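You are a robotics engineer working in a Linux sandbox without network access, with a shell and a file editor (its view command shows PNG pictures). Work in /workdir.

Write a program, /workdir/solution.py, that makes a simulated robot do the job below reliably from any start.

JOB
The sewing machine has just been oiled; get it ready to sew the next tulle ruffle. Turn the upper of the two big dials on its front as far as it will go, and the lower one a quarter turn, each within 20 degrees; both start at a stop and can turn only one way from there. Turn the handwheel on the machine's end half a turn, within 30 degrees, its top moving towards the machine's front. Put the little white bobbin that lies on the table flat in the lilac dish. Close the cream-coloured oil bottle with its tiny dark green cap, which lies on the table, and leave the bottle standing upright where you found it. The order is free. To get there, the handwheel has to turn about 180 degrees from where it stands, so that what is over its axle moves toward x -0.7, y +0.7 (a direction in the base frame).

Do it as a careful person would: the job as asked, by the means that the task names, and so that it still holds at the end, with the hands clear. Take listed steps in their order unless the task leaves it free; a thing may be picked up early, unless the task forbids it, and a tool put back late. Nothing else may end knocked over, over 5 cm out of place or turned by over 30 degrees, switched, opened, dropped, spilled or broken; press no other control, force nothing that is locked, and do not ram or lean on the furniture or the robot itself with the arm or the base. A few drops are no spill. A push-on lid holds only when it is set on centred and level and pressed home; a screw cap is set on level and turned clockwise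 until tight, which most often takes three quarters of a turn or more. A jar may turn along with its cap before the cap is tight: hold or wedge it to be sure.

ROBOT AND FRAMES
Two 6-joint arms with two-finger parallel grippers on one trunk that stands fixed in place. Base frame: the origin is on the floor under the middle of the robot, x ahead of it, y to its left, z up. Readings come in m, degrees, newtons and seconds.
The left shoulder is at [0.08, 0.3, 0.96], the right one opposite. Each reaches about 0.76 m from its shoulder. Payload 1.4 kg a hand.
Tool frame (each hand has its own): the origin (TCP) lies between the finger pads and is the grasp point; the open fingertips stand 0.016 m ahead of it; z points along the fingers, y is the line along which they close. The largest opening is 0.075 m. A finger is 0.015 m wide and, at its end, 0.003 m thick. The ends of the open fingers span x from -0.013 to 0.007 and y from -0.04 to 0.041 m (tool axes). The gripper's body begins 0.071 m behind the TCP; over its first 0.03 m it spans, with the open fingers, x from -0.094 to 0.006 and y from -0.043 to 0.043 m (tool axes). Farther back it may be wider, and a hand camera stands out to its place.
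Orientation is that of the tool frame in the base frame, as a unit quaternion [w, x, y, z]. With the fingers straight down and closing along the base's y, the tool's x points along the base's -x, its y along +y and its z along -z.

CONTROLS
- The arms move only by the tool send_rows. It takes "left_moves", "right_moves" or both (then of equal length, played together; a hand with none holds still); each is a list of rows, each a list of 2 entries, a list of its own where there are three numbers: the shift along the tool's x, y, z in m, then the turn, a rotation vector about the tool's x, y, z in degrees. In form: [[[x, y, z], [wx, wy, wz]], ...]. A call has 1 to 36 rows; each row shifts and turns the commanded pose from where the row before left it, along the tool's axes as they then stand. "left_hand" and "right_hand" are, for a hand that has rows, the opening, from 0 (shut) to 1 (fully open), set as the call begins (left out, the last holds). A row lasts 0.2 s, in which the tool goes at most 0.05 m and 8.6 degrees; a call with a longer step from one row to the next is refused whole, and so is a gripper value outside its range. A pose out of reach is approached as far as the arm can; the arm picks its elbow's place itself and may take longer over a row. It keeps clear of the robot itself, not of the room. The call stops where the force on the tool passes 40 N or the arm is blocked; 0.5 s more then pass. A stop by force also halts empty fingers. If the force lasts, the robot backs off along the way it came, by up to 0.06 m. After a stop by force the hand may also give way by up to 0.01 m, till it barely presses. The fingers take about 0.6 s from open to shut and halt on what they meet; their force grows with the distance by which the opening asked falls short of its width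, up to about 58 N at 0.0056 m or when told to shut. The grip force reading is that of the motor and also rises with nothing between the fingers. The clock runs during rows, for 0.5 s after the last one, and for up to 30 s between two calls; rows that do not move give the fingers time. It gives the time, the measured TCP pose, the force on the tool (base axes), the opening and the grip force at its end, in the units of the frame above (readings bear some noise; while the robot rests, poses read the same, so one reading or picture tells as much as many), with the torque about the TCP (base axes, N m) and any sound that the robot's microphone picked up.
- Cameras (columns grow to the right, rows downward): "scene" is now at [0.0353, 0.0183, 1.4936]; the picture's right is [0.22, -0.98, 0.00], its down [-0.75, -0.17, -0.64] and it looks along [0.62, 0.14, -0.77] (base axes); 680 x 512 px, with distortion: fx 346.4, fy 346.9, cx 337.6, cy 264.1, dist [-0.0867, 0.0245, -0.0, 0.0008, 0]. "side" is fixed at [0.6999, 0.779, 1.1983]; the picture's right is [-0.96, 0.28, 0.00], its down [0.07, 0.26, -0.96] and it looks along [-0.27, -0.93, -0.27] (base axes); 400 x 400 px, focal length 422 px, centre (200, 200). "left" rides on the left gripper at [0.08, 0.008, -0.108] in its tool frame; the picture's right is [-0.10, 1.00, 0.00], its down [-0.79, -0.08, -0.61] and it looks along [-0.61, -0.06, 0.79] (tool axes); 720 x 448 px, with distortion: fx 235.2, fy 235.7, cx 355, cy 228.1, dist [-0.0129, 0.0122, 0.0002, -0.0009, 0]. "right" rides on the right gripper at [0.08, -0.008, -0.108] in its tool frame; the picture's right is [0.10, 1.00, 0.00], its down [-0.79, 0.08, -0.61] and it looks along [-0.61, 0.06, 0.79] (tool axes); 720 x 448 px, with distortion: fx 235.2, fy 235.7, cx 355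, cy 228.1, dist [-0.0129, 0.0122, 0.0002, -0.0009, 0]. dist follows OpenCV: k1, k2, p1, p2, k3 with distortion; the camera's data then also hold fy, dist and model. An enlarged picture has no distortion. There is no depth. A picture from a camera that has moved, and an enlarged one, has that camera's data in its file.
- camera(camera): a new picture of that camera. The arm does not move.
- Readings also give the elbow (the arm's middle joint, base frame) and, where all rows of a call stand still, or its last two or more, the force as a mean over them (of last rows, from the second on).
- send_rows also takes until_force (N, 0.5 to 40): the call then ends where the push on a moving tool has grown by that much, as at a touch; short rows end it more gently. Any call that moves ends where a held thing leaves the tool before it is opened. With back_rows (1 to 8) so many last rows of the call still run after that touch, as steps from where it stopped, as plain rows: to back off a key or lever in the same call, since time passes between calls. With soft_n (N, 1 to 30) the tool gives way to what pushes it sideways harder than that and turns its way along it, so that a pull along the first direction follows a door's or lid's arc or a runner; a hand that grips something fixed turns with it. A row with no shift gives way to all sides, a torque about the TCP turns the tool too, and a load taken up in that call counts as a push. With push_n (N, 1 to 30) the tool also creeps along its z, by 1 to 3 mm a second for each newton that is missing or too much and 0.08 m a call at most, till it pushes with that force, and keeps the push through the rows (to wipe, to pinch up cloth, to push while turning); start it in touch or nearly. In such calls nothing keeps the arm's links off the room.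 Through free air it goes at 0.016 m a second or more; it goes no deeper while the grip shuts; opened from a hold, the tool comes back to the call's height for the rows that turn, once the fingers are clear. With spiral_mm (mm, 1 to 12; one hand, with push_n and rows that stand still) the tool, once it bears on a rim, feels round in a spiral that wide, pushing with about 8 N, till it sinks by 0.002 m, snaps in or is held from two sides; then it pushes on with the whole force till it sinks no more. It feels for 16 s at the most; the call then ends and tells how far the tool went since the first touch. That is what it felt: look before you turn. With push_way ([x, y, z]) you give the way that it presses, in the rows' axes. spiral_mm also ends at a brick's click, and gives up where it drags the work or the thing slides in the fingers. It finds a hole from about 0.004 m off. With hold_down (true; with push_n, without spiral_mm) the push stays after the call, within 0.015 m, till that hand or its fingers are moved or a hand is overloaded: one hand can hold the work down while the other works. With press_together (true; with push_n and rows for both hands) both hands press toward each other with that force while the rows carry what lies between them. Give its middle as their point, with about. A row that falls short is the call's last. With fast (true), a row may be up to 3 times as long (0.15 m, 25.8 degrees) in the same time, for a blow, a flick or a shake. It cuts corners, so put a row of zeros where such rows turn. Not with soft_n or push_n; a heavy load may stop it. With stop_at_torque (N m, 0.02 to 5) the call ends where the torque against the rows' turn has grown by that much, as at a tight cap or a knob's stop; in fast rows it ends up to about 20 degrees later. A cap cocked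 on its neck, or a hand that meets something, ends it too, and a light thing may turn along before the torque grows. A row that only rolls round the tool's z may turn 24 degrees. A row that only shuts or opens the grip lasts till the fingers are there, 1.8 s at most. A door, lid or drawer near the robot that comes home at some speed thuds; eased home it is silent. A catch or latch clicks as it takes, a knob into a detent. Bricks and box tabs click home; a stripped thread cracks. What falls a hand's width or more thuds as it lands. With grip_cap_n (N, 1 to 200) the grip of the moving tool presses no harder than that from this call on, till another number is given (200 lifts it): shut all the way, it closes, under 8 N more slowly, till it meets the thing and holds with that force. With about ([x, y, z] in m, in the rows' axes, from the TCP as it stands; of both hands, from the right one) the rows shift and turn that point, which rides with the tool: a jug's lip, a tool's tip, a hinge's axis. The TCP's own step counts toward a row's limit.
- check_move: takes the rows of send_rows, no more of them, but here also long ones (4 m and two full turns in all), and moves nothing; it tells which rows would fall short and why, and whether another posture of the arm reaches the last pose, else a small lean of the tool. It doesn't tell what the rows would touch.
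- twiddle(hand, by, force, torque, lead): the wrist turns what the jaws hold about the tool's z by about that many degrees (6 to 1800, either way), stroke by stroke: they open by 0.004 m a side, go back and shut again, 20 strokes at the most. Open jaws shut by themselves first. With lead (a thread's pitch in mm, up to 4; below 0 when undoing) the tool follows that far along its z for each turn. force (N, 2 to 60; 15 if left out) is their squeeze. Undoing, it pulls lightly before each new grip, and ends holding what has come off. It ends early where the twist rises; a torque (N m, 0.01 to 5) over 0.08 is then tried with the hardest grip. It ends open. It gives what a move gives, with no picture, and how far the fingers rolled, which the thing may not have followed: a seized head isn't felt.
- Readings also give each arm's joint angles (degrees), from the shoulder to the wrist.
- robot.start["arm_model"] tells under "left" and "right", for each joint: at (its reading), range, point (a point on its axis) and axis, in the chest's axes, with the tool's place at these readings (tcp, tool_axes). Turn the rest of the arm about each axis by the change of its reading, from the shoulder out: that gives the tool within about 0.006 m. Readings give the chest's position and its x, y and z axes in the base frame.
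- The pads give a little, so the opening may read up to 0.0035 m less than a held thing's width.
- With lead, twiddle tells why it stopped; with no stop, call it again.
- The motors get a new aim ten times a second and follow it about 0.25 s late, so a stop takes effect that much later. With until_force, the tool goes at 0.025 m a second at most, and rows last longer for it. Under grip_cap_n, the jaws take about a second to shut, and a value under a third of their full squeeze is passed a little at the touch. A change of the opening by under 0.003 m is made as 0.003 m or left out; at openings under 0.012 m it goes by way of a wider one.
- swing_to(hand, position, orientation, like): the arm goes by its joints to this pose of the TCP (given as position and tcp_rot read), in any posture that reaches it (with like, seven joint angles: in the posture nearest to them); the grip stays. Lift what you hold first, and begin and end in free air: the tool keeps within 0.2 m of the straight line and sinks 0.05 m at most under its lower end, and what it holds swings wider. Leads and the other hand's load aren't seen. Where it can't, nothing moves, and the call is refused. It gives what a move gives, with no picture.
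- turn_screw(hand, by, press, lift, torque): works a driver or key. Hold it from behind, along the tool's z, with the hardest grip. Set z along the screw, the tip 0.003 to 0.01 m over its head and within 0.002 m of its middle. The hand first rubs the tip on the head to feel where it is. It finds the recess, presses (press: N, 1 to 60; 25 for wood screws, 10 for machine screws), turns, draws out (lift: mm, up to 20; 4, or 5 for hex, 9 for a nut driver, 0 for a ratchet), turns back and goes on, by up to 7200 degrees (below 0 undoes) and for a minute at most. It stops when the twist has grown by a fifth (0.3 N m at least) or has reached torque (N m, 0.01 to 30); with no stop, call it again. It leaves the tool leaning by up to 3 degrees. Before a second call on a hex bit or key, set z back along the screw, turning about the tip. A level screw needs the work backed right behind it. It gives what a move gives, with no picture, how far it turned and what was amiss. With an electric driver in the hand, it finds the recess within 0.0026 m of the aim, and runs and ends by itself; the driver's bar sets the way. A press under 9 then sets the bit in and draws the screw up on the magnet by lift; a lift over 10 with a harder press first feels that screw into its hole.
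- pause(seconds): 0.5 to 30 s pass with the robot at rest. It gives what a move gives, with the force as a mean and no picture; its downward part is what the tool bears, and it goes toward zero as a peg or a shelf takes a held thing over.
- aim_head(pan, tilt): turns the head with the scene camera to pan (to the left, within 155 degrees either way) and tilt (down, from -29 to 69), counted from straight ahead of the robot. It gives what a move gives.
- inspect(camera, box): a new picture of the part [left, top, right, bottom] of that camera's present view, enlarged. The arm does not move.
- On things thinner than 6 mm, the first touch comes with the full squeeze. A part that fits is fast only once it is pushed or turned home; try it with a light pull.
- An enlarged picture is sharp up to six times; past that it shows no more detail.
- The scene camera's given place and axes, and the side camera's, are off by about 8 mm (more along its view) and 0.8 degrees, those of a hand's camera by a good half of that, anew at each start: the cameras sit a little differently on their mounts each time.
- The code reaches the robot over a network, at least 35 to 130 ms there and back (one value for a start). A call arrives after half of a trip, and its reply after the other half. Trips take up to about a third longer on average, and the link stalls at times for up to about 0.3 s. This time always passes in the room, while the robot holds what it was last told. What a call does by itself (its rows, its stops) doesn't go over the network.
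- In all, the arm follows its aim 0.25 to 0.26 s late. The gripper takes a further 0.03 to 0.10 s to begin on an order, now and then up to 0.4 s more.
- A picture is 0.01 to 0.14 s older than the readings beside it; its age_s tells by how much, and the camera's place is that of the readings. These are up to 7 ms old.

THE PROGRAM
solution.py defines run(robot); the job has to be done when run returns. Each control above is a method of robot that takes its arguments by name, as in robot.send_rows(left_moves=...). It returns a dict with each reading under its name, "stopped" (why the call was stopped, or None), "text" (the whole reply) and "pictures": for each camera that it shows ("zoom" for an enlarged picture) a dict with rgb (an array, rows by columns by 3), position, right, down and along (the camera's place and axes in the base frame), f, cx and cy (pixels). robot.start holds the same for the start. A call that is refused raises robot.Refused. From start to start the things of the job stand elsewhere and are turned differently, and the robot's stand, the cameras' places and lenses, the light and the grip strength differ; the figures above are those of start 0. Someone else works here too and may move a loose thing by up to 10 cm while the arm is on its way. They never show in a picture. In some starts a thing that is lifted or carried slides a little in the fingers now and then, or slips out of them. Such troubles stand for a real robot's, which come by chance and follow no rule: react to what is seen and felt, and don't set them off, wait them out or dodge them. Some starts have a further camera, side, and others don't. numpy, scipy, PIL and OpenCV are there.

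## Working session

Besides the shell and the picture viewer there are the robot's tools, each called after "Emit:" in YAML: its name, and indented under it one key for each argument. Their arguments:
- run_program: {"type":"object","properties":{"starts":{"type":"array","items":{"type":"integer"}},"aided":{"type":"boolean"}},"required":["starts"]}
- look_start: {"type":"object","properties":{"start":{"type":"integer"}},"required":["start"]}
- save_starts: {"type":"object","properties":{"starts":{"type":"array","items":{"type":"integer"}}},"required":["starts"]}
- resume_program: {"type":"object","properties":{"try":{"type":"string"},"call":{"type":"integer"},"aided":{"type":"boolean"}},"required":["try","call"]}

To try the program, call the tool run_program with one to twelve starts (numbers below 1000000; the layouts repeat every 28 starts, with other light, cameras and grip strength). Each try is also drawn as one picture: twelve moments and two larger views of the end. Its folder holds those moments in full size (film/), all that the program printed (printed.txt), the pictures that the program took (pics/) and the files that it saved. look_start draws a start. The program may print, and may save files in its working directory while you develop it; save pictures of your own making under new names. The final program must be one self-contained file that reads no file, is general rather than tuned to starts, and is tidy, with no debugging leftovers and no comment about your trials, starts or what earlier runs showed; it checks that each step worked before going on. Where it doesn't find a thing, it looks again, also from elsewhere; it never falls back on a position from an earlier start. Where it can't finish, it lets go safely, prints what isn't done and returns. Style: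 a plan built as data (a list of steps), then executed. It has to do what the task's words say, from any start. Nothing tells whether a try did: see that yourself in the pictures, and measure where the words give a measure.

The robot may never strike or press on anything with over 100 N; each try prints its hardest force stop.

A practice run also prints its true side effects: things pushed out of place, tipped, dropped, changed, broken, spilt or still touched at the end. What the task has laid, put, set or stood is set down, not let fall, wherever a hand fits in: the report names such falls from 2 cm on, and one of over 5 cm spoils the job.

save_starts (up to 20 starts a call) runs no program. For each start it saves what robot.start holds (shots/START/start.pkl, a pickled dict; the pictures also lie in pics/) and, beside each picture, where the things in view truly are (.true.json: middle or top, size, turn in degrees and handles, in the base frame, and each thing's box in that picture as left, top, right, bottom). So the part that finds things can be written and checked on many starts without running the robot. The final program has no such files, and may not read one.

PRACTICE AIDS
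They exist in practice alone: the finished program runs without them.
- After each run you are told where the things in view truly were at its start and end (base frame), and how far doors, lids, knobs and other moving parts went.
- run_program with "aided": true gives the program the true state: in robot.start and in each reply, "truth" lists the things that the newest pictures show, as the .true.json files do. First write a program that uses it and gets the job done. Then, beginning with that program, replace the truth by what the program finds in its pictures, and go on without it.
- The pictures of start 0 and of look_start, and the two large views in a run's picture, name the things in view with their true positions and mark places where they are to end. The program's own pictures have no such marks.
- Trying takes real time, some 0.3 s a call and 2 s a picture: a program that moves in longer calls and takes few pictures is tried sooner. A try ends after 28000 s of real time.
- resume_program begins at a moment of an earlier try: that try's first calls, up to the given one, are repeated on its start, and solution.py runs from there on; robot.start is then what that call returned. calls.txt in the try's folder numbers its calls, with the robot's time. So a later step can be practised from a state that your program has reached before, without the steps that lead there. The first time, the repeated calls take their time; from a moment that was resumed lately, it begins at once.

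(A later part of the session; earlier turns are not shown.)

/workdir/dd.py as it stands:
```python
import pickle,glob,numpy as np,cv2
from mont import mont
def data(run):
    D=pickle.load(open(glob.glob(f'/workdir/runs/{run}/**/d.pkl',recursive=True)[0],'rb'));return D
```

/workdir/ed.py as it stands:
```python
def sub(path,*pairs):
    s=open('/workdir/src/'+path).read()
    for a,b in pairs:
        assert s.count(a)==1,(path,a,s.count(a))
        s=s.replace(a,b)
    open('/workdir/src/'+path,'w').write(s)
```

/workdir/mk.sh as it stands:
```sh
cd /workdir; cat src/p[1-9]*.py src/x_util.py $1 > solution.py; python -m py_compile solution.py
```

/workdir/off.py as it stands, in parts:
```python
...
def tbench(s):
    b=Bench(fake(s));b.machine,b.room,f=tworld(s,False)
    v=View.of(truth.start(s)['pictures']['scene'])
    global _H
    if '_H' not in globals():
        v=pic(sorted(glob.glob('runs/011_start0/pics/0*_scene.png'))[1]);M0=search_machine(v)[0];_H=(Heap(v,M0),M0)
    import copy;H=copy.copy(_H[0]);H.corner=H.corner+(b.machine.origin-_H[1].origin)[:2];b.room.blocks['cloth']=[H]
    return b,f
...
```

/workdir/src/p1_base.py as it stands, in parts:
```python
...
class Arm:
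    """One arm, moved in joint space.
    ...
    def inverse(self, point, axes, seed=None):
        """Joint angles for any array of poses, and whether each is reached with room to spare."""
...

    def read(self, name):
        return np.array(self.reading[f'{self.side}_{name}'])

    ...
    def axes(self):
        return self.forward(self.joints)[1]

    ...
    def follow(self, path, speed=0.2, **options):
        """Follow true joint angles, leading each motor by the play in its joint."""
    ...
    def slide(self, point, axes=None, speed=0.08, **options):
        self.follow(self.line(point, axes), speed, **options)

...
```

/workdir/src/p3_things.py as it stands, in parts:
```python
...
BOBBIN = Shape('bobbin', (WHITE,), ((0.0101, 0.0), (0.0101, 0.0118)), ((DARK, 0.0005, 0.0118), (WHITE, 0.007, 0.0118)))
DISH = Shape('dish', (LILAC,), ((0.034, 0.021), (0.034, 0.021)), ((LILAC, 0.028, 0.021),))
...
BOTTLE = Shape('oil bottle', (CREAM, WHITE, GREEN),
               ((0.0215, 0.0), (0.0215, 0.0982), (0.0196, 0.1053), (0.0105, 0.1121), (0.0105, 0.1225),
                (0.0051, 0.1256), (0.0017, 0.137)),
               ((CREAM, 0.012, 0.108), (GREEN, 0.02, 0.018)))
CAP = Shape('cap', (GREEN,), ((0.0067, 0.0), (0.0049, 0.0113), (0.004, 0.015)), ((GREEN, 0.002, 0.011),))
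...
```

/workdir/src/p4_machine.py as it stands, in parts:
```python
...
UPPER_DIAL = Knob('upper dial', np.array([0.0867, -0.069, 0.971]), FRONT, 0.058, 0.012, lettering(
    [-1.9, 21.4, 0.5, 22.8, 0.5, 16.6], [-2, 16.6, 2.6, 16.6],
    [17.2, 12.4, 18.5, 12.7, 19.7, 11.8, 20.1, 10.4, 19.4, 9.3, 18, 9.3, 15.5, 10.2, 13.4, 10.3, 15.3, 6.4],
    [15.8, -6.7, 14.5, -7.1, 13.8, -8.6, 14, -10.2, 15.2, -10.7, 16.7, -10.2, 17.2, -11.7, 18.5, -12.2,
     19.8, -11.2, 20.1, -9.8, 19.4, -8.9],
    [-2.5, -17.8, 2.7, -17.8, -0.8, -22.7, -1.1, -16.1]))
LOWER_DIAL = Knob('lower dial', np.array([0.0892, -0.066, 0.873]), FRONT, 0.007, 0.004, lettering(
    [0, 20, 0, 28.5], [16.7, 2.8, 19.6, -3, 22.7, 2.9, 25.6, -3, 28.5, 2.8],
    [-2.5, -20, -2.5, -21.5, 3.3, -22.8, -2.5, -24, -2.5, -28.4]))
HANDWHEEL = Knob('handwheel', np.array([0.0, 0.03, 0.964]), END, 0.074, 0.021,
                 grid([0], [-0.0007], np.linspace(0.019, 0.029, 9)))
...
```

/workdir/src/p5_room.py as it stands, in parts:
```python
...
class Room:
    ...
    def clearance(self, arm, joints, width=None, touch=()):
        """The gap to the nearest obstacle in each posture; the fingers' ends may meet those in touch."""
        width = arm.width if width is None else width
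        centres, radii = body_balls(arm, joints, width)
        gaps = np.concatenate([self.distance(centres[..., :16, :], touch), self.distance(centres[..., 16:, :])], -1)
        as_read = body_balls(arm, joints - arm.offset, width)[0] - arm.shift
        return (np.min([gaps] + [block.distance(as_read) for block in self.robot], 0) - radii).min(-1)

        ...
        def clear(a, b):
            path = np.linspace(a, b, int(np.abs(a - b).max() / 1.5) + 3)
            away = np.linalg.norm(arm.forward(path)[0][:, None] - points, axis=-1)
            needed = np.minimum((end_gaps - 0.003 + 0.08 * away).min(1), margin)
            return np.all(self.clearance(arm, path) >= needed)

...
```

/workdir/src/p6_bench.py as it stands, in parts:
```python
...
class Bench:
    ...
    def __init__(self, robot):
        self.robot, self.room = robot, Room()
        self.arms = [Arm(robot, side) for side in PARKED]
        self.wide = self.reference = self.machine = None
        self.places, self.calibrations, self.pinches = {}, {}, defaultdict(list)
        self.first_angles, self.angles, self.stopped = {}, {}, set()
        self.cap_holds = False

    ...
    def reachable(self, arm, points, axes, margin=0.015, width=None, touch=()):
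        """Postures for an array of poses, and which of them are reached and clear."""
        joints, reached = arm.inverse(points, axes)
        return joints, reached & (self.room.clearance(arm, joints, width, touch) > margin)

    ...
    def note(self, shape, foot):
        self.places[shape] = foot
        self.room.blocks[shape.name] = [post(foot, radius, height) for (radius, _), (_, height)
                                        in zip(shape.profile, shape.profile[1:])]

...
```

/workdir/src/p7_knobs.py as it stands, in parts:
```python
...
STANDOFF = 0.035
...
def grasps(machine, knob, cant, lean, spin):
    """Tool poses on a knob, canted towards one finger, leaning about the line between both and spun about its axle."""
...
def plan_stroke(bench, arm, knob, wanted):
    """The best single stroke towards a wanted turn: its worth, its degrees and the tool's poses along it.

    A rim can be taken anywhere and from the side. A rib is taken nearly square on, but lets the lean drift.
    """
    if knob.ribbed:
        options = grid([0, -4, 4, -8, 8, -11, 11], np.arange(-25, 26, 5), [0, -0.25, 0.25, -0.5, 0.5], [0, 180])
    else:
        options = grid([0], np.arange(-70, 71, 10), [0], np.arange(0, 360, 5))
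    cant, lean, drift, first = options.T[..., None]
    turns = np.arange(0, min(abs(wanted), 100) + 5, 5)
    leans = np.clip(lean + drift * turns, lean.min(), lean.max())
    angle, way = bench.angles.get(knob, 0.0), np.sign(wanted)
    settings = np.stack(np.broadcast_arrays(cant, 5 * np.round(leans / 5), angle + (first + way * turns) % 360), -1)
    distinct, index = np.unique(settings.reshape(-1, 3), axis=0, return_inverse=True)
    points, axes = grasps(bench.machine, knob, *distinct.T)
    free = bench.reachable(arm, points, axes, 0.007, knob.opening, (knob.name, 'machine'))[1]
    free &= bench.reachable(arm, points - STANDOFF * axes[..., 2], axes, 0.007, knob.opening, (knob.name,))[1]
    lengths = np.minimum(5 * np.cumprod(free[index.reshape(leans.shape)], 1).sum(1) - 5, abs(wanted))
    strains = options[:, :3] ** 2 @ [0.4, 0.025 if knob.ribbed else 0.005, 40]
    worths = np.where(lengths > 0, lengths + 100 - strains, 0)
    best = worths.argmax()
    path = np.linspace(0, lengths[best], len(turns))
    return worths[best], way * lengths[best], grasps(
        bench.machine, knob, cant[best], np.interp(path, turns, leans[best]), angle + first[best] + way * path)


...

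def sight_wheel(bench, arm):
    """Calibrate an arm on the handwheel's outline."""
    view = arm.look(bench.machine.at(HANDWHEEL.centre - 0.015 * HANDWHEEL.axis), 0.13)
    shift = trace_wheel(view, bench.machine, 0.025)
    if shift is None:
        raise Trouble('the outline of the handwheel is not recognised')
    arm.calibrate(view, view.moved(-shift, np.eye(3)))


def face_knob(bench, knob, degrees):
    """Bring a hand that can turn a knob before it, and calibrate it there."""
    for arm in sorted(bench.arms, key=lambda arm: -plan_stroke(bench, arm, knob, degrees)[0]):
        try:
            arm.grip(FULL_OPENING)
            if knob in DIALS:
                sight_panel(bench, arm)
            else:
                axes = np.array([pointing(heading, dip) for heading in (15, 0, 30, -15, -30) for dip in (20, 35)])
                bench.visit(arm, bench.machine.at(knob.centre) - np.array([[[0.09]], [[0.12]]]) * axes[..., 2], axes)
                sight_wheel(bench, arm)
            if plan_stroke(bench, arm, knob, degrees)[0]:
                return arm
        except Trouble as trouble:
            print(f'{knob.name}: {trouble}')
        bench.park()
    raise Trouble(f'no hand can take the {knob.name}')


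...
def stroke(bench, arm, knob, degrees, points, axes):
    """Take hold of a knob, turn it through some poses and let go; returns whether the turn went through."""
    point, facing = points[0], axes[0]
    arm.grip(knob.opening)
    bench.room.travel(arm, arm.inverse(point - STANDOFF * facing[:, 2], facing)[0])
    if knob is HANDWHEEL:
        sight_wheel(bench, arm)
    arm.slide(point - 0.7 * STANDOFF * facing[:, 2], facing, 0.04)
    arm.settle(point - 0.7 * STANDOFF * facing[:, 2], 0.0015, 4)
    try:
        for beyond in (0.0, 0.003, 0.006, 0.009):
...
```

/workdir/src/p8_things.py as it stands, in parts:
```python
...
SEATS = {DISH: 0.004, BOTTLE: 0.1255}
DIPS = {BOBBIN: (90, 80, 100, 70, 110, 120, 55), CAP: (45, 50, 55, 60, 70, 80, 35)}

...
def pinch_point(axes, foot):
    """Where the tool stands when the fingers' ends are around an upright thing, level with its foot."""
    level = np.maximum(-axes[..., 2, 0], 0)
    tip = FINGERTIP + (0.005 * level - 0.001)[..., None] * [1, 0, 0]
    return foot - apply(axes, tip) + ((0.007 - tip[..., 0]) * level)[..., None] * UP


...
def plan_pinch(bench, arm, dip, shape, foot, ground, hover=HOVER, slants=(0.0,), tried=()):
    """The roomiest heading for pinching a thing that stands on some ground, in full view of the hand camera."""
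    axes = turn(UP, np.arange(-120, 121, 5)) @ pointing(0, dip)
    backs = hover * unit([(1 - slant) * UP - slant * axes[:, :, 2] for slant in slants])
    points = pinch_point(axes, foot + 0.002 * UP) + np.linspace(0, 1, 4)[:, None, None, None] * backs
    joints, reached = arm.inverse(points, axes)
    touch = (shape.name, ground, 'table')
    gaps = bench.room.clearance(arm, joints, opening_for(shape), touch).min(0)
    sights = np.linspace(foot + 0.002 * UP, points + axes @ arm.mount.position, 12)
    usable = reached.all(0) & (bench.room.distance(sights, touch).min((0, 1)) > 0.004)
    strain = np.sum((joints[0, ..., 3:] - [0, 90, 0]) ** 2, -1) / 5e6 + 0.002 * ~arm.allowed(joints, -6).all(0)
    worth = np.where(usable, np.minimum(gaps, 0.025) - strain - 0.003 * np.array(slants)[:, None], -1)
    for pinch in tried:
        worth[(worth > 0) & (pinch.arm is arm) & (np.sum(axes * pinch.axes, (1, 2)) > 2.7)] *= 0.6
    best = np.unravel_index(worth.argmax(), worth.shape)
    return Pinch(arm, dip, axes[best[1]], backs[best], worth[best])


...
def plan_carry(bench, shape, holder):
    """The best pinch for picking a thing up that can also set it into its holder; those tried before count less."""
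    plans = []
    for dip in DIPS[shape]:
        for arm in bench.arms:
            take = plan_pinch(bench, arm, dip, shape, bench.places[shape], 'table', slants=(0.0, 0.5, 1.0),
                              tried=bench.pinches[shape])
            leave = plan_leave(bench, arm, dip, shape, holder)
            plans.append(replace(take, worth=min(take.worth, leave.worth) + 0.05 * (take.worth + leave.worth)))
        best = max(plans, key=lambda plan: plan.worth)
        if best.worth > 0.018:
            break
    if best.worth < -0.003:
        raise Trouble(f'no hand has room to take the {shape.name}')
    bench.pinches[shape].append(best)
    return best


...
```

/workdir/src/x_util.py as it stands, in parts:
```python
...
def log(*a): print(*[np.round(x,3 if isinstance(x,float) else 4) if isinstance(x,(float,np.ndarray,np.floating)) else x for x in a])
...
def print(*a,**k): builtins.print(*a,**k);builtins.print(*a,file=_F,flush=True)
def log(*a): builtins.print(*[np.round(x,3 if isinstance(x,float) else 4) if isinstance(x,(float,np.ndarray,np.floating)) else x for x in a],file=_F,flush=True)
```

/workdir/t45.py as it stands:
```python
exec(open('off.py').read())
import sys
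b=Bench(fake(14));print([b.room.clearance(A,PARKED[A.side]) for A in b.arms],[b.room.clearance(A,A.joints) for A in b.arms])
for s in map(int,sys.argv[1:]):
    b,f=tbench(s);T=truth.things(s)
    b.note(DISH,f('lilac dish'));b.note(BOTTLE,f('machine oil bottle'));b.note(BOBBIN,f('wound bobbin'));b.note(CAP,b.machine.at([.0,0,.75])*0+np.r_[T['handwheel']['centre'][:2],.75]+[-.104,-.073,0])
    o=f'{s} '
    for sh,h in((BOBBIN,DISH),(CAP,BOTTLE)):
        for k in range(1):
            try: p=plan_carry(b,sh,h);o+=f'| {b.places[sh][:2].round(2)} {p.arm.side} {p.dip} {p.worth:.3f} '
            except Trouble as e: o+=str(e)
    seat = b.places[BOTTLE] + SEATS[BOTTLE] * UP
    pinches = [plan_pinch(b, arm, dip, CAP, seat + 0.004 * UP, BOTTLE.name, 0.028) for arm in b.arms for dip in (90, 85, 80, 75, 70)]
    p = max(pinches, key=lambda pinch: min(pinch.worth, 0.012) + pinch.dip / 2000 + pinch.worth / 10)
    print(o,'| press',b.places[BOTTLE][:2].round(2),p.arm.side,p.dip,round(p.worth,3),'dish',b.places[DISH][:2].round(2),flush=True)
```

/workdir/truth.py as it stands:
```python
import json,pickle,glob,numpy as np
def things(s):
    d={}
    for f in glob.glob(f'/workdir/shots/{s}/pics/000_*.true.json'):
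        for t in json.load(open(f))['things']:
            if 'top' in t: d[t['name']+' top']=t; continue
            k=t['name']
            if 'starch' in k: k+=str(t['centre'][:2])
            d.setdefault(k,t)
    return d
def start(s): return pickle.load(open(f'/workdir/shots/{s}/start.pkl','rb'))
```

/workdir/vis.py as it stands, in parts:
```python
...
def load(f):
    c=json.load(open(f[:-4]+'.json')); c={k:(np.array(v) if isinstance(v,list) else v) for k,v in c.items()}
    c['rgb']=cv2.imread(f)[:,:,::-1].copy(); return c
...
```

```bash
cd /workdir && cat > t53.py <<'E'
import pickle,numpy as np,glob,sys
np.set_printoptions(precision=0,suppress=True,linewidth=200)
for f in sorted(glob.glob(f'runs/{sys.argv[1]}*/log.pkl')):
    L=pickle.load(open(f,'rb'));o=''
    s=int(f.split('start')[1].split('/')[0])
    if s%28 not in [0, 2, 3, 4, 6, 16, 19, 20, 23, 24, 25]: continue
    for side in('left','right'):
        e=np.array([l[4][2] for l in L if l[0]==side]+[99]);o+=f' {side} min {e.min():.0f} n<40 {(e<40).sum()}'
    T=open(f[:-7]+'log.txt').read().split('\n')
    print(f[5:17],s%28,o,[' '.join(l.split()[1:4:2]) for l in T if l.startswith('handwheel ')],[l.split('] [')[-1] for l in T if l.startswith('register')])
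E
python t53.py '0[23]'
```

```text
Traceback (most recent call last):
  File "/workdir/t53.py", line 9, in <module>
    T=open(f[:-7]+'log.txt').read().split('\n')
      ~~~~^^^^^^^^^^^^^^^^^^
FileNotFoundError: [Errno 2] No such file or directory: 'runs/020_start0/log.txt'
```

```bash
cd /workdir && sed -i "s|T=open(f\[:-7\]+'log.txt')|T=open(glob.glob(f[:-7]+'[lp]*.txt')[0] if not glob.glob(f[:-7]+'log.txt') else f[:-7]+'log.txt')|" t53.py && python t53.py '0[23]' | cut -c1-230
```

```text
020_start0/l 0  left min 99 n<40 0 right min 40 n<40 0 [] []
023_start0/l 0  left min 26 n<40 6 right min 39 n<40 3 ['right 40.0', 'right 40.0', 'right 40.0', 'right 40.0', 'right 20.0', 'right -15.0'] []
024_start56/ 0  left min 33 n<40 8 right min 56 n<40 0 [] []
024_start58/ 2  left min 29 n<40 6 right min 40 n<40 2 [] []
024_start59/ 3  left min 27 n<40 2 right min 41 n<40 0 ['right 45.0', 'right 45.0', 'right 45.0', 'right 45.0', 'right -17.0'] []
025_start60/ 4  left min 37 n<40 13 right min 30 n<40 12 ['right 45.0', 'right 45.0', 'right 45.0', 'right 45.0'] ['register left [ 0.7889 -2.1376  2.5326 -3.9378  1.4636  0.862 ]', 'register right [-0.3631  0.104   0.1094 -0.1889
025_start84/ 0  left min 34 n<40 4 right min 43 n<40 0 ['right 40.0', 'right 40.0', 'right 40.0', 'right 40.0', 'right 20.0', 'left 18.0'] ['register left [ 0.5086  0.7402  0.6656 -3.4928 -0.6309  0.6816]', 'register right [-1.640
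025_start86/ 2  left min 40 n<40 2 right min 35 n<40 10 ['right 45.0', 'right 45.0', 'right 45.0', 'right 45.0'] ['register left [ 0.6362  0.5551 -0.2011 -2.157   0.4993  2.2543]', 'register right [-0.435   0.1038 -0.0837 -0.4996 
025_start87/ 3  left min 43 n<40 0 right min 46 n<40 0 ['right 30.0', 'right 30.0', 'right 30.0', 'right 30.0'] ['register left [-2.0903 -1.0442 -0.6359  1.0543  1.0341 -2.5682]', 'register right [ -0.846    6.6036 -10.4443   6.26
026_start112 0  left min 38 n<40 2 right min 43 n<40 0 ['right 40.0', 'right 40.0', 'right 40.0', 'right 40.0', 'right 20.0'] ['-12.5   3.2  -1.3]', '-2.5 -0.8 -2.5]']
026_start114 2  left min 32 n<40 2 right min 40 n<40 3 ['right 40.0', 'right 40.0', 'right 40.0', 'right 40.0', 'right 20.0'] ['-2.1  6.7 -1. ]', ' 0.9  6.  -0.6]']
026_start115 3  left min 43 n<40 0 right min 28 n<40 23 ['right 45.0', 'right 45.0', 'right 45.0', 'right 45.0'] ['-18.9  -1.7   0.5]', ' 0.7  0.3 -1.2]']
027_start88/ 4  left min 34 n<40 6 right min 34 n<40 3 ['right 45.0', 'right 45.0', 'right 45.0', 'right 45.0', 'right 45.0', 'right 9.0'] ['-16.7  -9.1  -4.4]', '-2.5 -8.7 -1.8]']
033_start100 16  left min 36 n<40 4 right min 34 n<40 7 ['right 55.0', 'right 55.0', 'right 55.0', 'right 15.0'] ['2.  2.1 6. ]', '8.4 4.7 0.4]']
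035_start160 20  left min 35 n<40 18 right min 18 n<40 57 ['right 25.0', 'left 30.0', 'left 30.0', 'left 30.0', 'left 30.0', 'left 30.0', 'left 30.0', 'left 15.0', 'left -15.0'] [' 9.5 -2.  -0.3]', '-15.1   0.8  -7.1]']
```

```bash
cd /workdir && cat > t54.py <<'E'
exec(open('off.py').read())
b,f=tbench(20);K=HANDWHEEL
Arm.allowed=lambda self,j,slack=0:np.all((j>=np.maximum(self.limits[:,0]+3,[-180,-180,15,-180,14,-180]))&(j<=np.minimum(self.limits[:,1]-3,[180,180,165,180,166,180])),-1)
S=np.arange(0,360,10)
for A in b.arms:
  print(A.side,'   ',' '.join(f'{s//10:2d}' for s in S))
  for lean in range(-90,91,10):
    p,ax=grasps(b.machine,K,0*S,lean+0*S,S);j,ok=A.inverse(p,ax);c=b.room.clearance(A,j,K.opening,(K.name,'machine'))
    j2,ok2=A.inverse(p-STANDOFF*ax[...,2],ax);c=np.minimum(c,b.room.clearance(A,j2,K.opening,(K.name,)))
    if (ok&(c>0)).any(): print(f'{lean:4d}    ',' '.join('  ' if not o else ' .' if g<=0 else ' :' if g<.007 else f'{e:2.0f}' for o,g,e in zip(ok&ok2,c,j[:,2])))
E
python t54.py
```

```text
left      0  1  2  3  4  5  6  7  8  9 10 11 12 13 14 15 16 17 18 19 20 21 22 23 24 25 26 27 28 29 30 31 32 33 34 35
 -90                             35 41 36                                                                           
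 -80                             38 43 38                                                                           
 -70                             32 38 33                                                                           
  50                                                                                   39 43 39                     
  60                                                                                    : 43  .                     
  70                                                                                    .  :  .                     
right      0  1  2  3  4  5  6  7  8  9 10 11 12 13 14 15 16 17 18 19 20 21 22 23 24 25 26 27 28 29 30 31 32 33 34 35
 -60                             33 37 33                                                                           
 -50                          41 47 49 47 42  :                                                                     
 -40                           : 51 53  :  :  .  .  .                                                               
```

```bash
cd /workdir && python - <<'E'
from ed import sub
sub('p1_base.py',("""    def read(self, name):
""","""    def stretch(self, joints, easy):
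        \"\"\"By how many degrees the elbow is straighter than an easy bend; a straight arm is unsteady.\"\"\"
        return np.maximum(easy - (joints - self.offset)[..., 2], 0)

    def read(self, name):
"""))
sub('p6_bench.py',("""        self.first_angles, self.angles, self.stopped = {}, {}, set()
""","""        self.first_angles, self.angles, self.stopped, self.visits = {}, {}, set(), defaultdict(int)
"""))
sub('p7_knobs.py',("np.arange(-70, 71, 10)","np.arange(-80, 81, 5)"),
("""    free = bench.reachable(arm, points, axes, 0.007, knob.opening, (knob.name, 'machine'))[1]
""","""    joints, free = bench.reachable(arm, points, axes, 0.007, knob.opening, (knob.name, 'machine'))
"""),
("""    lengths = np.minimum(5 * np.cumprod(free[index.reshape(leans.shape)], 1).sum(1) - 5, abs(wanted))
    strains = options[:, :3] ** 2 @ [0.4, 0.025 if knob.ribbed else 0.005, 40]
    worths = np.where(lengths > 0, lengths + 100 - strains, 0)
    best = worths.argmax()
    path = np.linspace(0, lengths[best], len(turns))
    return worths[best], way * lengths[best], grasps(
""","""    stretches = np.where(free, 0.4 * arm.stretch(joints, 40) ** 2, np.inf)[index.reshape(leans.shape)]
    strains = options[:, :3] ** 2 @ [0.4, 0.025 if knob.ribbed else 0.005, 40]
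    lengths = np.minimum(turns, abs(wanted))
    worths = np.maximum(200 + lengths - strains[:, None] - np.maximum.accumulate(stretches, 1), 0) * (lengths > 0)
    best, last = np.unravel_index(worths.argmax(), worths.shape)
    path = np.linspace(0, lengths[last], len(turns))
    return worths[best, last], way * lengths[last], grasps(
"""),
("""    \"\"\"Bring a hand that can turn a knob before it, and calibrate it there.\"\"\"
    for arm in sorted(bench.arms, key=lambda arm: -plan_stroke(bench, arm, knob, degrees)[0]):
""","""    \"\"\"Bring a hand that can turn a knob before it, and calibrate it there; one that has tried before counts less.\"\"\"
    def merit(arm):
        return plan_stroke(bench, arm, knob, degrees)[0] - 10 * bench.visits[arm, knob]

    for arm in sorted(bench.arms, key=merit, reverse=True):
        bench.visits[arm, knob] += 1
"""),
("""    \"\"\"Take hold of a knob, turn it through some poses and let go; returns whether the turn went through.\"\"\"
""","""    \"\"\"Take hold of a knob, turn it through some poses and let go; returns whether more strokes may follow.\"\"\"
"""),
("""        sight_wheel(bench, arm)
    arm.slide(""","""        sight_wheel(bench, arm)
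        if arm.stretch(arm.inverse(points, axes)[0], 29).any():
            return True
    arm.slide("""))
sub('p8_things.py',("CAP: (45, 50, 55, 60, 70, 80, 35)","CAP: (45, 50, 55, 60, 70, 80, 42, 40)"),
("""    worth = np.where(usable, np.minimum(gaps, 0.025) - strain - 0.003 * np.array(slants)[:, None], -1)
""","""    strain += 3e-5 * arm.stretch(joints, 48).max(0) ** 2 + 0.002 * np.array(slants)[:, None]
    worth = np.where(usable, np.minimum(gaps, 0.025) - strain, -1)
"""),("slants=(0.0, 0.5, 1.0),","slants=(0.0, 0.5, 1.0, 1.5),"))
E
cat > t55.py <<'E'
exec(open('off.py').read())
import sys,time
hd=lambda p:np.degrees(np.arctan2(p.axes[1,2],p.axes[0,2])).round()
for s in map(int,sys.argv[1:]):
    b,f=tbench(s);T=truth.things(s)
    b.note(DISH,f('lilac dish'));b.note(BOTTLE,f('machine oil bottle'));b.note(BOBBIN,f('wound bobbin'));b.note(CAP,np.r_[T['handwheel']['centre'][:2],.75]+[-.104,-.073,0])
    for dx in (.01,0,-.015,-.025):
        o=f'{s} dx {dx}: ';t=time.time()
        for A in b.arms: A.shift=np.array([dx,0,-.003])
        for knob,deg in ((UPPER_DIAL,194),(LOWER_DIAL,90),(HANDWHEEL,180)):
            o+=' |'
            for A in b.arms:
                w,d,P=plan_stroke(b,A,knob,deg)
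                o+=f' {w:.0f}/{d:.0f}/e{A.inverse(*P)[0][:,2].min():.0f}' if w else ' -'
        o+=f' {time.time()-t:.0f}s'
        try: b.pinches.clear();p=plan_carry(b,CAP,BOTTLE);o+=f' | {p.arm.side} {p.dip} h{hd(p)} {p.worth:.3f} {p.back.round(3)} e{p.arm.inverse(pinch_point(p.axes,b.places[CAP]),p.axes)[0][2]:.0f}'
        except Trouble as e: o+=str(e)
        print(o,flush=True)
E
python t55.py 20 1 5 7 26
```

```text
20 dx 0.01:  | 300/100/e54 - | 264/90/e45 - | 218/30/e41 232/45/e46 9s | right 42 h0.0 0.010 [-0.064 -0.     0.029] e66
20 dx 0:  | 300/100/e47 - | 237/90/e42 - | 206/20/e38 231/45/e38 10s | right 42 h0.0 0.010 [-0.064 -0.     0.029] e62
20 dx -0.015:  | 293/100/e36 - | 223/90/e42 - | - 211/20/e38 10s | right 42 h0.0 0.010 [-0.064 -0.     0.029] e53
20 dx -0.025:  | 271/75/e37 - | 113/10/e31 - | - 167/10/e31 9s | right 42 h0.0 0.010 [-0.064 -0.     0.029] e47
1 dx 0.01:  | 300/100/e110 - | 278/90/e97 - | 262/75/e52 215/25/e73 9s | left 60 h-40.0 0.010 [-0.027  0.022  0.061] e89
1 dx 0:  | 300/100/e107 - | 278/90/e93 - | 262/75/e46 215/25/e69 10s | left 60 h-40.0 0.010 [-0.027  0.022  0.061] e85
1 dx -0.015:  | 300/100/e102 - | 278/90/e88 - | 262/75/e50 215/25/e64 10s | left 60 h-40.0 0.010 [-0.027  0.022  0.061] e80
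1 dx -0.025:  | 300/100/e99 - | 278/90/e85 - | 262/75/e44 215/25/e60 10s | left 60 h-40.0 0.010 [-0.027  0.022  0.061] e76
5 dx 0.01:  | 300/100/e100 221/30/e38 | 278/90/e74 - | 258/70/e53 236/50/e38 10s | left 55 h-35.0 0.010 [-0.017  0.012  0.067] e61
5 dx 0:  | 300/100/e97 215/25/e39 | 278/90/e69 - | 258/70/e47 231/45/e38 9s | left 55 h-35.0 0.010 [-0.017  0.012  0.067] e57
5 dx -0.015:  | 300/100/e92 208/20/e41 | 278/90/e62 - | 255/70/e41 222/35/e39 10s | left 55 h-35.0 0.010 [-0.017  0.012  0.067] e48
5 dx -0.025:  | 300/100/e88 198/15/e38 | 278/90/e56 - | 252/65/e42 218/30/e73 10s | left 50 h-25.0 0.009 [-0.022  0.01   0.066] e56
7 dx 0.01:  | 300/100/e111 218/30/e43 | 278/90/e87 - | 262/75/e41 232/45/e39 10s | left 55 h-35.0 0.010 [-0.017  0.012  0.067] e83
7 dx 0:  | 300/100/e108 213/25/e38 | 278/90/e83 - | 258/70/e51 227/40/e39 10s | left 55 h-35.0 0.010 [-0.017  0.012  0.067] e80
7 dx -0.015:  | 300/100/e104 208/20/e42 | 278/90/e77 - | 258/70/e41 220/30/e83 10s | left 55 h-35.0 0.010 [-0.017  0.012  0.067] e75
7 dx -0.025:  | 300/100/e101 201/15/e38 | 278/90/e73 - | 255/70/e49 220/30/e80 10s | left 55 h-35.0 0.010 [-0.017  0.012  0.067] e71
26 dx 0.01:  | 300/100/e121 239/45/e40 | 278/90/e100 - | 258/70/e47 277/90/e39 10s | left 55 h-35.0 0.010 [-0.017  0.012  0.067] e86
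26 dx 0:  | 300/100/e118 237/45/e44 | 278/90/e97 - | 258/70/e41 269/85/e37 10s | left 55 h-35.0 0.010 [-0.017  0.012  0.067] e83
26 dx -0.015:  | 300/100/e114 234/40/e39 | 278/90/e92 - | 258/70/e49 261/75/e38 10s | left 55 h-35.0 0.010 [-0.017  0.012  0.067] e79
26 dx -0.025:  | 300/100/e111 232/40/e42 | 278/90/e88 - | 258/70/e43 254/70/e37 10s | left 55 h-35.0 0.010 [-0.017  0.012  0.067] e75
```

```bash
cd /workdir && cat > t56.py <<'E'
exec(open('off.py').read())
b,f=tbench(20);A=b.arms[0]
g0=grasps
def grasps(m,k,c,l,s):
    global last;last=(c,l,s);return g0(m,k,c,l,s)
S=Arm.stretch
for fac in (0,.5,1):
  Arm.stretch=lambda self,j,e:fac**.5*S(self,j,e)
  for dx in (.01,0,-.008,-.015,-.02):
    A.shift=np.array([dx,0,-.003]);w,d,P=plan_stroke(b,A,LOWER_DIAL,90)
    print(fac,dx,round(w),d,'cant',last[0],'lean',last[1][[0,-1]],'elbow',A.inverse(*P)[0][:,2].min().round())
E
python t56.py; grep -h "^lower dial" runs/02[67]*/log.txt runs/03[35]*/log.txt | cut -c1-100 | sort | uniq -c | sort -rn | head; (python t45.py 0 1 2 3 4 5 6 7 8 9 10 11 12 13 > /tmp/a.txt &  python t45.py 14 15 16 17 18 19 20 21 22 23 24 25 26 27 > /tmp/b.txt; wait); cat /tmp/a.txt /tmp/b.txt | cut -c1-150
```

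```text
0 0.01 264 90 cant [-4.] lean [ 20. -25.] elbow 45.0
0 0 256 90 cant [-8.] lean [15.  -7.5] elbow 38.0
0 -0.008 226 90 cant [-11.] lean [ 15. -25.] elbow 48.0
0 -0.015 226 90 cant [-11.] lean [ 15. -25.] elbow 42.0
0 -0.02 226 90 cant [-11.] lean [ 15. -25.] elbow 37.0
0.5 0.01 264 90 cant [-4.] lean [ 20. -25.] elbow 45.0
0.5 0 242 90 cant [-8.] lean [15.  -7.5] elbow 38.0
0.5 -0.008 226 90 cant [-11.] lean [ 15. -25.] elbow 48.0
0.5 -0.015 225 90 cant [-11.] lean [ 15. -25.] elbow 42.0
0.5 -0.02 211 90 cant [-11.] lean [ 15. -25.] elbow 37.0
1 0.01 264 90 cant [-4.] lean [ 20. -25.] elbow 45.0
1 0 237 90 cant [-8.] lean [ 20. -25.] elbow 42.0
1 -0.008 226 90 cant [-11.] lean [ 15. -25.] elbow 48.0
1 -0.015 223 90 cant [-11.] lean [ 15. -25.] elbow 42.0
1 -0.02 196 90 cant [-11.] lean [ 15. -25.] elbow 37.0
      6 lower dial left 177.975 90.0 [ 0.2582  0.0698 -0.9636] [ 0.2582  0.0698 -0.9636]
      3 lower dial left 148.775 90.0 [ 0.2563  0.1392 -0.9565] [-0.4185  0.1392 -0.8975]
      1 lower dial left 163.6 90.0 [ 0.3412  0.0698 -0.9374] [-0.4216  0.0698 -0.9041]
      1 lower dial left 144.4 90.0 [ 0.3387  0.1392 -0.9305] [-0.4185  0.1392 -0.8975]
      1 lower dial left 125.975 90.0 [ 0.2541  0.1908 -0.9482] [-0.4149  0.1908 -0.8897]
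[np.float64(0.08074243024270382), np.float64(0.08065790229786278)] [np.float64(0.11937682307638164), np.float64(0.11815559481785964)]
0 | [0.44 0.15] left 90 0.027 | [ 0.66 -0.08] right 45 0.009  | press [ 0.49 -0.14] right 90 0.022 dish [0.4  0.07]
1 | [0.31 0.31] left 90 0.027 | [0.52 0.06] left 60 0.010  | press [0.41 0.07] left 90 0.024 dish [0.26 0.2 ]
2 | [0.34 0.03] left 90 0.026 | [ 0.66 -0.08] right 42 0.010  | press [ 0.4  -0.04] right 90 0.023 dish [0.46 0.16]
3 | [0.32 0.01] left 90 0.018 | [ 0.66 -0.08] right 42 0.011  | press [ 0.4  -0.03] right 90 0.023 dish [0.37 0.14]
4 | [0.35 0.12] left 90 0.027 | [ 0.66 -0.08] right 45 0.009  | press [ 0.46 -0.02] right 90 0.019 dish [0.47 0.12]
5 | [0.32 0.04] left 90 0.027 | [ 0.56 -0.05] left 55 0.010  | press [ 0.4  -0.09] right 90 0.024 dish [0.24 0.14]
6 | [0.36 0.08] left 90 0.027 | [ 0.66 -0.08] right 42 0.007  | press [ 0.51 -0.11] right 90 0.019 dish [0.43 0.13]
7 | [0.25 0.24] left 90 0.027 | [ 0.52 -0.01] left 55 0.010  | press [0.37 0.  ] left 90 0.023 dish [0.24 0.14]
8 | [0.28 0.01] left 90 0.027 | [ 0.56 -0.05] left 55 0.010  | press [0.36 0.03] left 90 0.024 dish [0.33 0.23]
9 | [0.23 0.11] left 90 0.024 | [ 0.56 -0.05] left 55 0.010  | press [0.35 0.06] left 90 0.024 dish [0.37 0.17]
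10 | [0.32 0.07] left 90 0.027 | [ 0.56 -0.05] right 42 0.007  | press [0.42 0.02] left 90 0.022 dish [0.42 0.17]
11 | [0.22 0.12] left 90 0.022 | [ 0.56 -0.05] left 55 0.010  | press [ 0.44 -0.05] right 90 0.017 dish [0.35 0.24]
12 | [0.36 0.22] left 90 0.027 | [ 0.52 -0.01] left 60 0.010  | press [ 0.32 -0.04] right 90 0.024 dish [0.28 0.18]
13 | [0.37 0.21] left 90 0.027 | [ 0.56 -0.05] left 60 0.003  | press [ 0.47 -0.03] right 75 0.024 dish [0.26 0.1 ]
[np.float64(0.08074243024270382), np.float64(0.08065790229786278)] [np.float64(0.11937682307638164), np.float64(0.11815559481785964)]
14 | [0.21 0.16] left 100 0.023 | [0.52 0.06] left 55 0.010  | press [0.39 0.06] left 90 0.024 dish [0.29 0.33]
15 | [0.29 0.09] left 90 0.026 | [ 0.52 -0.01] left 60 0.010  | press [0.36 0.02] left 90 0.024 dish [0.23 0.17]
16 | [0.49 0.07] left 90 0.022 | [ 0.66 -0.08] right 45 0.009  | press [ 0.42 -0.02] right 90 0.022 dish [0.46 0.16]
17 | [0.21 0.11] left 100 0.023 | [ 0.56 -0.05] left 55 0.010  | press [ 0.35 -0.08] right 90 0.024 dish [0.32 0.11]
18 | [0.35 0.15] left 90 0.027 | [ 0.56 -0.05] left 55 0.010  | press [ 0.35 -0.04] right 90 0.024 dish [0.29 0.23]
19 | [0.44 0.06] left 90 0.027 | [ 0.66 -0.08] right 42 0.010  | press [ 0.39 -0.01] right 90 0.023 dish [0.4  0.17]
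20 | [0.38 0.11] left 90 0.027 | [ 0.66 -0.08] right 42 0.010  | press [0.4 0. ] left 90 0.022 dish [0.46 0.08]
21 | [0.2  0.12] left 100 0.018 | [ 0.52 -0.01] left 55 0.010  | press [0.36 0.03] left 90 0.024 dish [0.37 0.16]
22 | [0.25 0.04] left 90 0.027 | [ 0.56 -0.05] left 55 0.010  | press [ 0.44 -0.04] right 90 0.021 dish [0.38 0.17]
23 | [0.42 0.08] left 90 0.027 | [ 0.66 -0.08] right 42 0.011  | press [ 0.38 -0.03] right 90 0.023 dish [0.46 0.17]
24 | [0.33 0.05] left 90 0.027 | [ 0.66 -0.08] right 42 0.010  | press [ 0.43 -0.01] right 90 0.02 dish [0.41 0.15]
25 | [0.35 0.1 ] left 90 0.027 | [ 0.66 -0.08] right 42 0.010  | press [0.44 0.02] left 90 0.02 dish [0.42 0.2 ]
26 | [0.22 0.01] right 100 0.020 | [ 0.49 -0.05] left 55 0.010  | press [ 0.31 -0.08] right 90 0.024 dish [0.22 0.16]
27 | [0.18 0.13] left 120 0.014 | [ 0.49 -0.05] left 60 0.010  | press [ 0.33 -0.1 ] right 90 0.024 dish [0.24 0.22]
```

```bash
cd /workdir && sh mk.sh /dev/null
```

```text
(no output)
```

Emit:
run_program:
  starts: [160,163,164,150]

```text
start 160: the program ran to its end; ended at 657 s after 388 calls; force stops 0; side effects: none; picture: runs/036_start160/film.png
truly, at the start (base frame, m): stitch length dial middle [0.772, 0.103, 0.971], turned to 0.0 degrees (shut 0.0, open 180.0); stitch pattern dial middle [0.77, 0.101, 0.873], turned to 0.0 degrees (shut 0.0, open 180.0); handwheel middle [0.769, -0.012, 0.964], turned to 0.0 degrees (shut 0.0, open 360.0); wound bobbin middle [0.378, 0.107, 0.756], turned -14.0 degrees; lilac dish top [0.465, 0.077, 0.754], turned 121.0 degrees; machine oil bottle middle [0.402, 0.001, 0.818], turned -67.0 degrees; starch spray bottle middle [0.627, -0.172, 0.865], turned 173.0 degrees; lilac dish middle [0.465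, 0.077, 0.761], turned 121.0 degrees; starch spray trigger middle [0.63, -0.15, 0.94], turned to -0.0 degrees (shut 0.0, open 22.0); gathered tulle ruffle middle [0.681, 0.338, 0.78], its own corners [[0.586, 0.308, 0.751], [0.715, 0.427, 0.786], [0.722, 0.435, 0.812], [0.605, 0.328, 0.816]], 44% lying open; starch spray bottle middle [0.709, -0.169, 0.865], turned 177.0 degrees; sewing machine plug middle [0.272, 0.06, 0.668], turned -45.0 degrees; starch spray trigger middle [0.71, -0.148, 0.94], turned to -0.0 degrees (shut 0.0, open 22.0); oil bottle cap middle [0.665, -0.085, 0.757], turned -135.0 degrees; flowered saucer middle [0.639, 0.029, 0.764], turned -135.0 degrees; power switch middle [0.746, 0.027, 0.861], turned to 14.0 degrees (shut -14.0, open 14.0)
truly, at the end (base frame, m): stitch length dial middle [0.772, 0.103, 0.971], turned to 179.9 degrees (shut 0.0, open 180.0); stitch pattern dial middle [0.77, 0.101, 0.873], turned to 90.0 degrees (shut 0.0, open 180.0); handwheel middle [0.769, -0.012, 0.964], turned to 184.5 degrees (shut 0.0, open 360.0); wound bobbin middle [0.461, 0.077, 0.76], turned -21.0 degrees; lilac dish top [0.465, 0.077, 0.754], turned 121.0 degrees; machine oil bottle middle [0.399, 0.003, 0.818], turned -66.0 degrees; starch spray trigger middle [0.63, -0.15, 0.94], turned to -0.0 degrees (shut 0.0, open 22.0); starch spray bottle middle [0.627, -0.172, 0.865], turned 173.0 degrees; starch spray trigger middle [0.71, -0.148, 0.94], turned to -0.0 degrees (shut 0.0, open 22.0); oil bottle cap middle [0.399, 0.003, 0.883], turned -85.0 degrees; starch spray bottle middle [0.709, -0.169, 0.865], turned 177.0 degrees
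truly, parts that move: stitch length dial turns from 0 (shut) to 180 (open) degrees: 0 at the start, 0 to 179.9 on the way, 179.9 at the end; stitch pattern dial turns from 0 (shut) to 180 (open) degrees: 0 at the start, 0 to 90.1 on the way, 90 at the end; handwheel turns from 0 (shut) to 360 (open) degrees: 0 at the start, 0 to 198.2 on the way, 184.5 at the end; starch spray trigger turns from 0 (shut) to 22 (open) degrees: -0 at the start, -0 to -0 on the way, -0 at the end; starch spray trigger turns from 0 (shut) to 22 (open) degrees: -0 at the start, -0 to -0 on the way, -0 at the end; power switch turns from -14 (shut) to 14 (open) degrees: 14 at the start, 14 to 14 on the way, 14 at the end; starch spray trigger turns from 0 (shut) to 22 (open) degrees: -0 at the start, -0 to -0 on the way, -0 at the end; bobbin winder slides from 0 (shut) to 8 (open) mm: 0 at the start, 0 to 0 on the way, 0 at the end

start 163: the program ran to its end; ended at 510 s after 303 calls; force stops 0; side effects: none; picture: runs/036_start163/film.png
truly, at the start (base frame, m): stitch length dial middle [0.772, 0.103, 0.971], turned to 0.0 degrees (shut 0.0, open 180.0); stitch pattern dial middle [0.77, 0.101, 0.873], turned to 0.0 degrees (shut 0.0, open 180.0); handwheel middle [0.769, -0.012, 0.964], turned to 0.0 degrees (shut 0.0, open 360.0); wound bobbin middle [0.417, 0.085, 0.756], turned -8.0 degrees; lilac dish top [0.457, 0.173, 0.754], turned -60.0 degrees; machine oil bottle middle [0.385, -0.029, 0.818], turned -16.0 degrees; lilac dish middle [0.457, 0.173, 0.761], turned -60.0 degrees; starch spray bottle middle [0.627, -0.172, 0.865], turned 173.0 degrees; starch spray trigger middle [0.63, -0.15, 0.94], turned to -0.0 degrees (shut 0.0, open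 22.0); gathered tulle ruffle middle [0.681, 0.338, 0.78], its own corners [[0.586, 0.308, 0.751], [0.715, 0.427, 0.786], [0.722, 0.435, 0.812], [0.605, 0.328, 0.816]], 44% lying open; starch spray bottle middle [0.709, -0.169, 0.865], turned 177.0 degrees; sewing machine plug middle [0.272, 0.06, 0.668], turned -45.0 degrees; starch spray trigger middle [0.71, -0.148, 0.94], turned to -0.0 degrees (shut 0.0, open 22.0); oil bottle cap middle [0.665, -0.085, 0.757], turned -135.0 degrees; flowered saucer middle [0.639, 0.029, 0.764], turned -135.0 degrees; power switch middle [0.746, 0.027, 0.861], turned to 14.0 degrees (shut -14.0, open 14.0)
truly, at the end (base frame, m): stitch length dial middle [0.772, 0.103, 0.971], turned to 179.5 degrees (shut 0.0, open 180.0); stitch pattern dial middle [0.77, 0.101, 0.873], turned to 89.9 degrees (shut 0.0, open 180.0); handwheel middle [0.769, -0.012, 0.964], turned to 179.0 degrees (shut 0.0, open 360.0); wound bobbin middle [0.459, 0.175, 0.76], turned 3.0 degrees; lilac dish top [0.457, 0.173, 0.754], turned -60.0 degrees; machine oil bottle middle [0.384, -0.03, 0.818], turned -16.0 degrees; starch spray trigger middle [0.63, -0.15, 0.94], turned to -0.0 degrees (shut 0.0, open 22.0); starch spray bottle middle [0.627, -0.172, 0.865], turned 173.0 degrees; oil bottle cap middle [0.384, -0.03, 0.883], turned -115.0 degrees; starch spray trigger middle [0.71, -0.148, 0.94], turned to -0.0 degrees (shut 0.0, open 22.0); starch spray bottle middle [0.709, -0.169, 0.865], turned 177.0 degrees; tulle roll middle [0.615, -0.742, 1.22], turned -135.0 degrees
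truly, parts that move: stitch length dial turns from 0 (shut) to 180 (open) degrees: 0 at the start, 0 to 179.5 on the way, 179.5 at the end; stitch pattern dial turns from 0 (shut) to 180 (open) degrees: 0 at the start, 0 to 89.9 on the way, 89.9 at the end; handwheel turns from 0 (shut) to 360 (open) degrees: 0 at the start, 0 to 179 on the way, 179 at the end; starch spray trigger turns from 0 (shut) to 22 (open) degrees: -0 at the start, -0 to -0 on the way, -0 at the end; starch spray trigger turns from 0 (shut) to 22 (open) degrees: -0 at the start, -0 to -0 on the way, -0 at the end; power switch turns from -14 (shut) to 14 (open) degrees: 14 at the start, 14 to 14 on the way, 14 at the end; starch spray trigger turns from 0 (shut) to 22 (open) degrees: -0 at the start, -0 to -0 on the way, -0 at the end; bobbin winder slides from 0 (shut) to 8 (open) mm: 0 at the start, 0 to 0 on the way, 0 at the end

start 164: the program ran to its end; ended at 563 s after 333 calls; force stops 0; side effects: none; picture: runs/036_start164/film.png
truly, at the start (base frame, m): stitch length dial middle [0.772, 0.103, 0.971], turned to 0.0 degrees (shut 0.0, open 180.0); stitch pattern dial middle [0.77, 0.101, 0.873], turned to 0.0 degrees (shut 0.0, open 180.0); handwheel middle [0.769, -0.012, 0.964], turned to 0.0 degrees (shut 0.0, open 360.0); wound bobbin middle [0.327, 0.046, 0.756], turned -137.0 degrees; lilac dish top [0.412, 0.149, 0.754], turned -35.0 degrees; machine oil bottle middle [0.43, -0.007, 0.818], turned -85.0 degrees; lilac dish middle [0.412, 0.149, 0.761], turned -35.0 degrees; starch spray bottle middle [0.627, -0.172, 0.865], turned 173.0 degrees; starch spray trigger middle [0.63, -0.15, 0.94], turned to -0.0 degrees (shut 0.0, open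 22.0); gathered tulle ruffle middle [0.681, 0.338, 0.78], its own corners [[0.586, 0.308, 0.751], [0.715, 0.427, 0.786], [0.722, 0.435, 0.812], [0.605, 0.328, 0.816]], 44% lying open; starch spray bottle middle [0.709, -0.169, 0.865], turned 177.0 degrees; starch spray trigger middle [0.71, -0.148, 0.94], turned to -0.0 degrees (shut 0.0, open 22.0); sewing machine plug middle [0.272, 0.06, 0.668], turned -45.0 degrees; oil bottle cap middle [0.665, -0.085, 0.757], turned -135.0 degrees; flowered saucer middle [0.639, 0.029, 0.764], turned -135.0 degrees; power switch middle [0.746, 0.027, 0.861], turned to 14.0 degrees (shut -14.0, open 14.0)
truly, at the end (base frame, m): stitch length dial middle [0.773, 0.103, 0.971], turned to 180.0 degrees (shut 0.0, open 180.0); stitch pattern dial middle [0.77, 0.101, 0.873], turned to 89.8 degrees (shut 0.0, open 180.0); handwheel middle [0.769, -0.012, 0.964], turned to 193.9 degrees (shut 0.0, open 360.0); wound bobbin middle [0.411, 0.151, 0.76], turned -86.0 degrees; lilac dish top [0.412, 0.149, 0.754], turned -35.0 degrees; machine oil bottle middle [0.426, -0.011, 0.818], turned -85.0 degrees; starch spray trigger middle [0.62, -0.146, 0.94], turned to -0.0 degrees (shut 0.0, open 22.0); starch spray bottle middle [0.621, -0.167, 0.865], turned -176.0 degrees; oil bottle cap middle [0.426, -0.011, 0.883], turned -67.0 degrees; starch spray trigger middle [0.724, -0.142, 0.94], turned to -0.0 degrees (shut 0.0, open 22.0); starch spray bottle middle [0.717, -0.163, 0.866], turned 161.0 degrees
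truly, parts that move: stitch length dial turns from 0 (shut) to 180 (open) degrees: 0 at the start, 0 to 180 on the way, 180 at the end; stitch pattern dial turns from 0 (shut) to 180 (open) degrees: 0 at the start, 0 to 89.8 on the way, 89.8 at the end; handwheel turns from 0 (shut) to 360 (open) degrees: 0 at the start, 0 to 231.4 on the way, 193.9 at the end; starch spray trigger turns from 0 (shut) to 22 (open) degrees: -0 at the start, -0 to -0 on the way, -0 at the end; starch spray trigger turns from 0 (shut) to 22 (open) degrees: -0 at the start, -0 to -0 on the way, -0 at the end; power switch turns from -14 (shut) to 14 (open) degrees: 14 at the start, 14 to 14 on the way, 14 at the end; speed slider slides from 22 (shut) to 44 (open) mm: 22 at the start, 22 to 22 on the way, 22 at the end; bobbin winder slides from 0 (shut) to 8 (open) mm: 0 at the start, 0 to 0 on the way, 0 at the end
turn the handwheel half a turn: the left hand cannot take the handwheel as it stands
turn the handwheel half a turn: the fingers have missed the handwheel

start 150: the program ran to its end; ended at 504 s after 302 calls; force stops 0; side effects: none; picture: runs/036_start150/film.png
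truly, at the start (base frame, m): stitch length dial middle [0.666, 0.138, 0.971], turned to 0.0 degrees (shut 0.0, open 180.0); stitch pattern dial middle [0.664, 0.137, 0.873], turned to 0.0 degrees (shut 0.0, open 180.0); handwheel middle [0.663, 0.024, 0.964], turned to 0.0 degrees (shut 0.0, open 360.0); wound bobbin middle [0.315, 0.066, 0.756], turned 118.0 degrees; lilac dish top [0.416, 0.171, 0.754], turned -48.0 degrees; machine oil bottle middle [0.419, 0.016, 0.818], turned -145.0 degrees; lilac dish middle [0.416, 0.171, 0.761], turned -48.0 degrees; starch spray bottle middle [0.521, -0.136, 0.865], turned 173.0 degrees; gathered tulle ruffle middle [0.575, 0.373, 0.78], its own corners [[0.48, 0.344, 0.751], [0.609, 0.463, 0.786], [0.616, 0.47, 0.812], [0.499, 0.363, 0.816]], 44% lying open; starch spray trigger middle [0.524, -0.115, 0.94], turned to -0.0 degrees (shut 0.0, open 22.0); starch spray bottle middle [0.603, -0.134, 0.865], turned 177.0 degrees; starch spray trigger middle [0.604, -0.112, 0.94], turned to -0.0 degrees (shut 0.0, open 22.0); flowered saucer middle [0.533, 0.064, 0.764], turned -135.0 degrees; oil bottle cap middle [0.559, -0.049, 0.757], turned -135.0 degrees; power switch middle [0.64, 0.063, 0.861], turned to 14.0 degrees (shut -14.0, open 14.0); bobbin winder middle [0.676, 0.085, 1.029], slid to 0.0 (shut 0.0, open 0.008)
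truly, at the end (base frame, m): stitch length dial middle [0.666, 0.138, 0.971], turned to 179.6 degrees (shut 0.0, open 180.0); stitch pattern dial middle [0.664, 0.137, 0.873], turned to 88.6 degrees (shut 0.0, open 180.0); handwheel middle [0.663, 0.024, 0.964], turned to 182.7 degrees (shut 0.0, open 360.0); wound bobbin middle [0.415, 0.171, 0.76], turned -178.0 degrees; lilac dish top [0.416, 0.171, 0.754], turned -48.0 degrees; machine oil bottle middle [0.418, 0.017, 0.818], turned -144.0 degrees; starch spray trigger middle [0.524, -0.115, 0.94], turned to -0.0 degrees (shut 0.0, open 22.0); starch spray bottle middle [0.521, -0.136, 0.865], turned 173.0 degrees; starch spray trigger middle [0.604, -0.112, 0.94], turned to -0.0 degrees (shut 0.0, open 22.0); tulle roll middle [0.509, -0.707, 1.22], turned -135.0 degrees; starch spray bottle middle [0.603, -0.134, 0.865], turned 177.0 degrees; oil bottle cap middle [0.418, 0.017, 0.883], turned -106.0 degrees
truly, parts that move: stitch length dial turns from 0 (shut) to 180 (open) degrees: 0 at the start, 0 to 179.6 on the way, 179.6 at the end; stitch pattern dial turns from 0 (shut) to 180 (open) degrees: 0 at the start, 0 to 88.6 on the way, 88.6 at the end; handwheel turns from 0 (shut) to 360 (open) degrees: 0 at the start, -0.4 to 182.7 on the way, 182.7 at the end; starch spray trigger turns from 0 (shut) to 22 (open) degrees: -0 at the start, -0 to -0 on the way, -0 at the end; starch spray trigger turns from 0 (shut) to 22 (open) degrees: -0 at the start, -0 to -0 on the way, -0 at the end; power switch turns from -14 (shut) to 14 (open) degrees: 14 at the start, 14 to 14 on the way, 14 at the end; bobbin winder slides from 0 (shut) to 8 (open) mm: 0 at the start, 0 to 0 on the way, 0 at the end;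 starch spray trigger turns from 0 (shut) to 22 (open) degrees: -0 at the start, -0 to -0 on the way, -0 at the end
```

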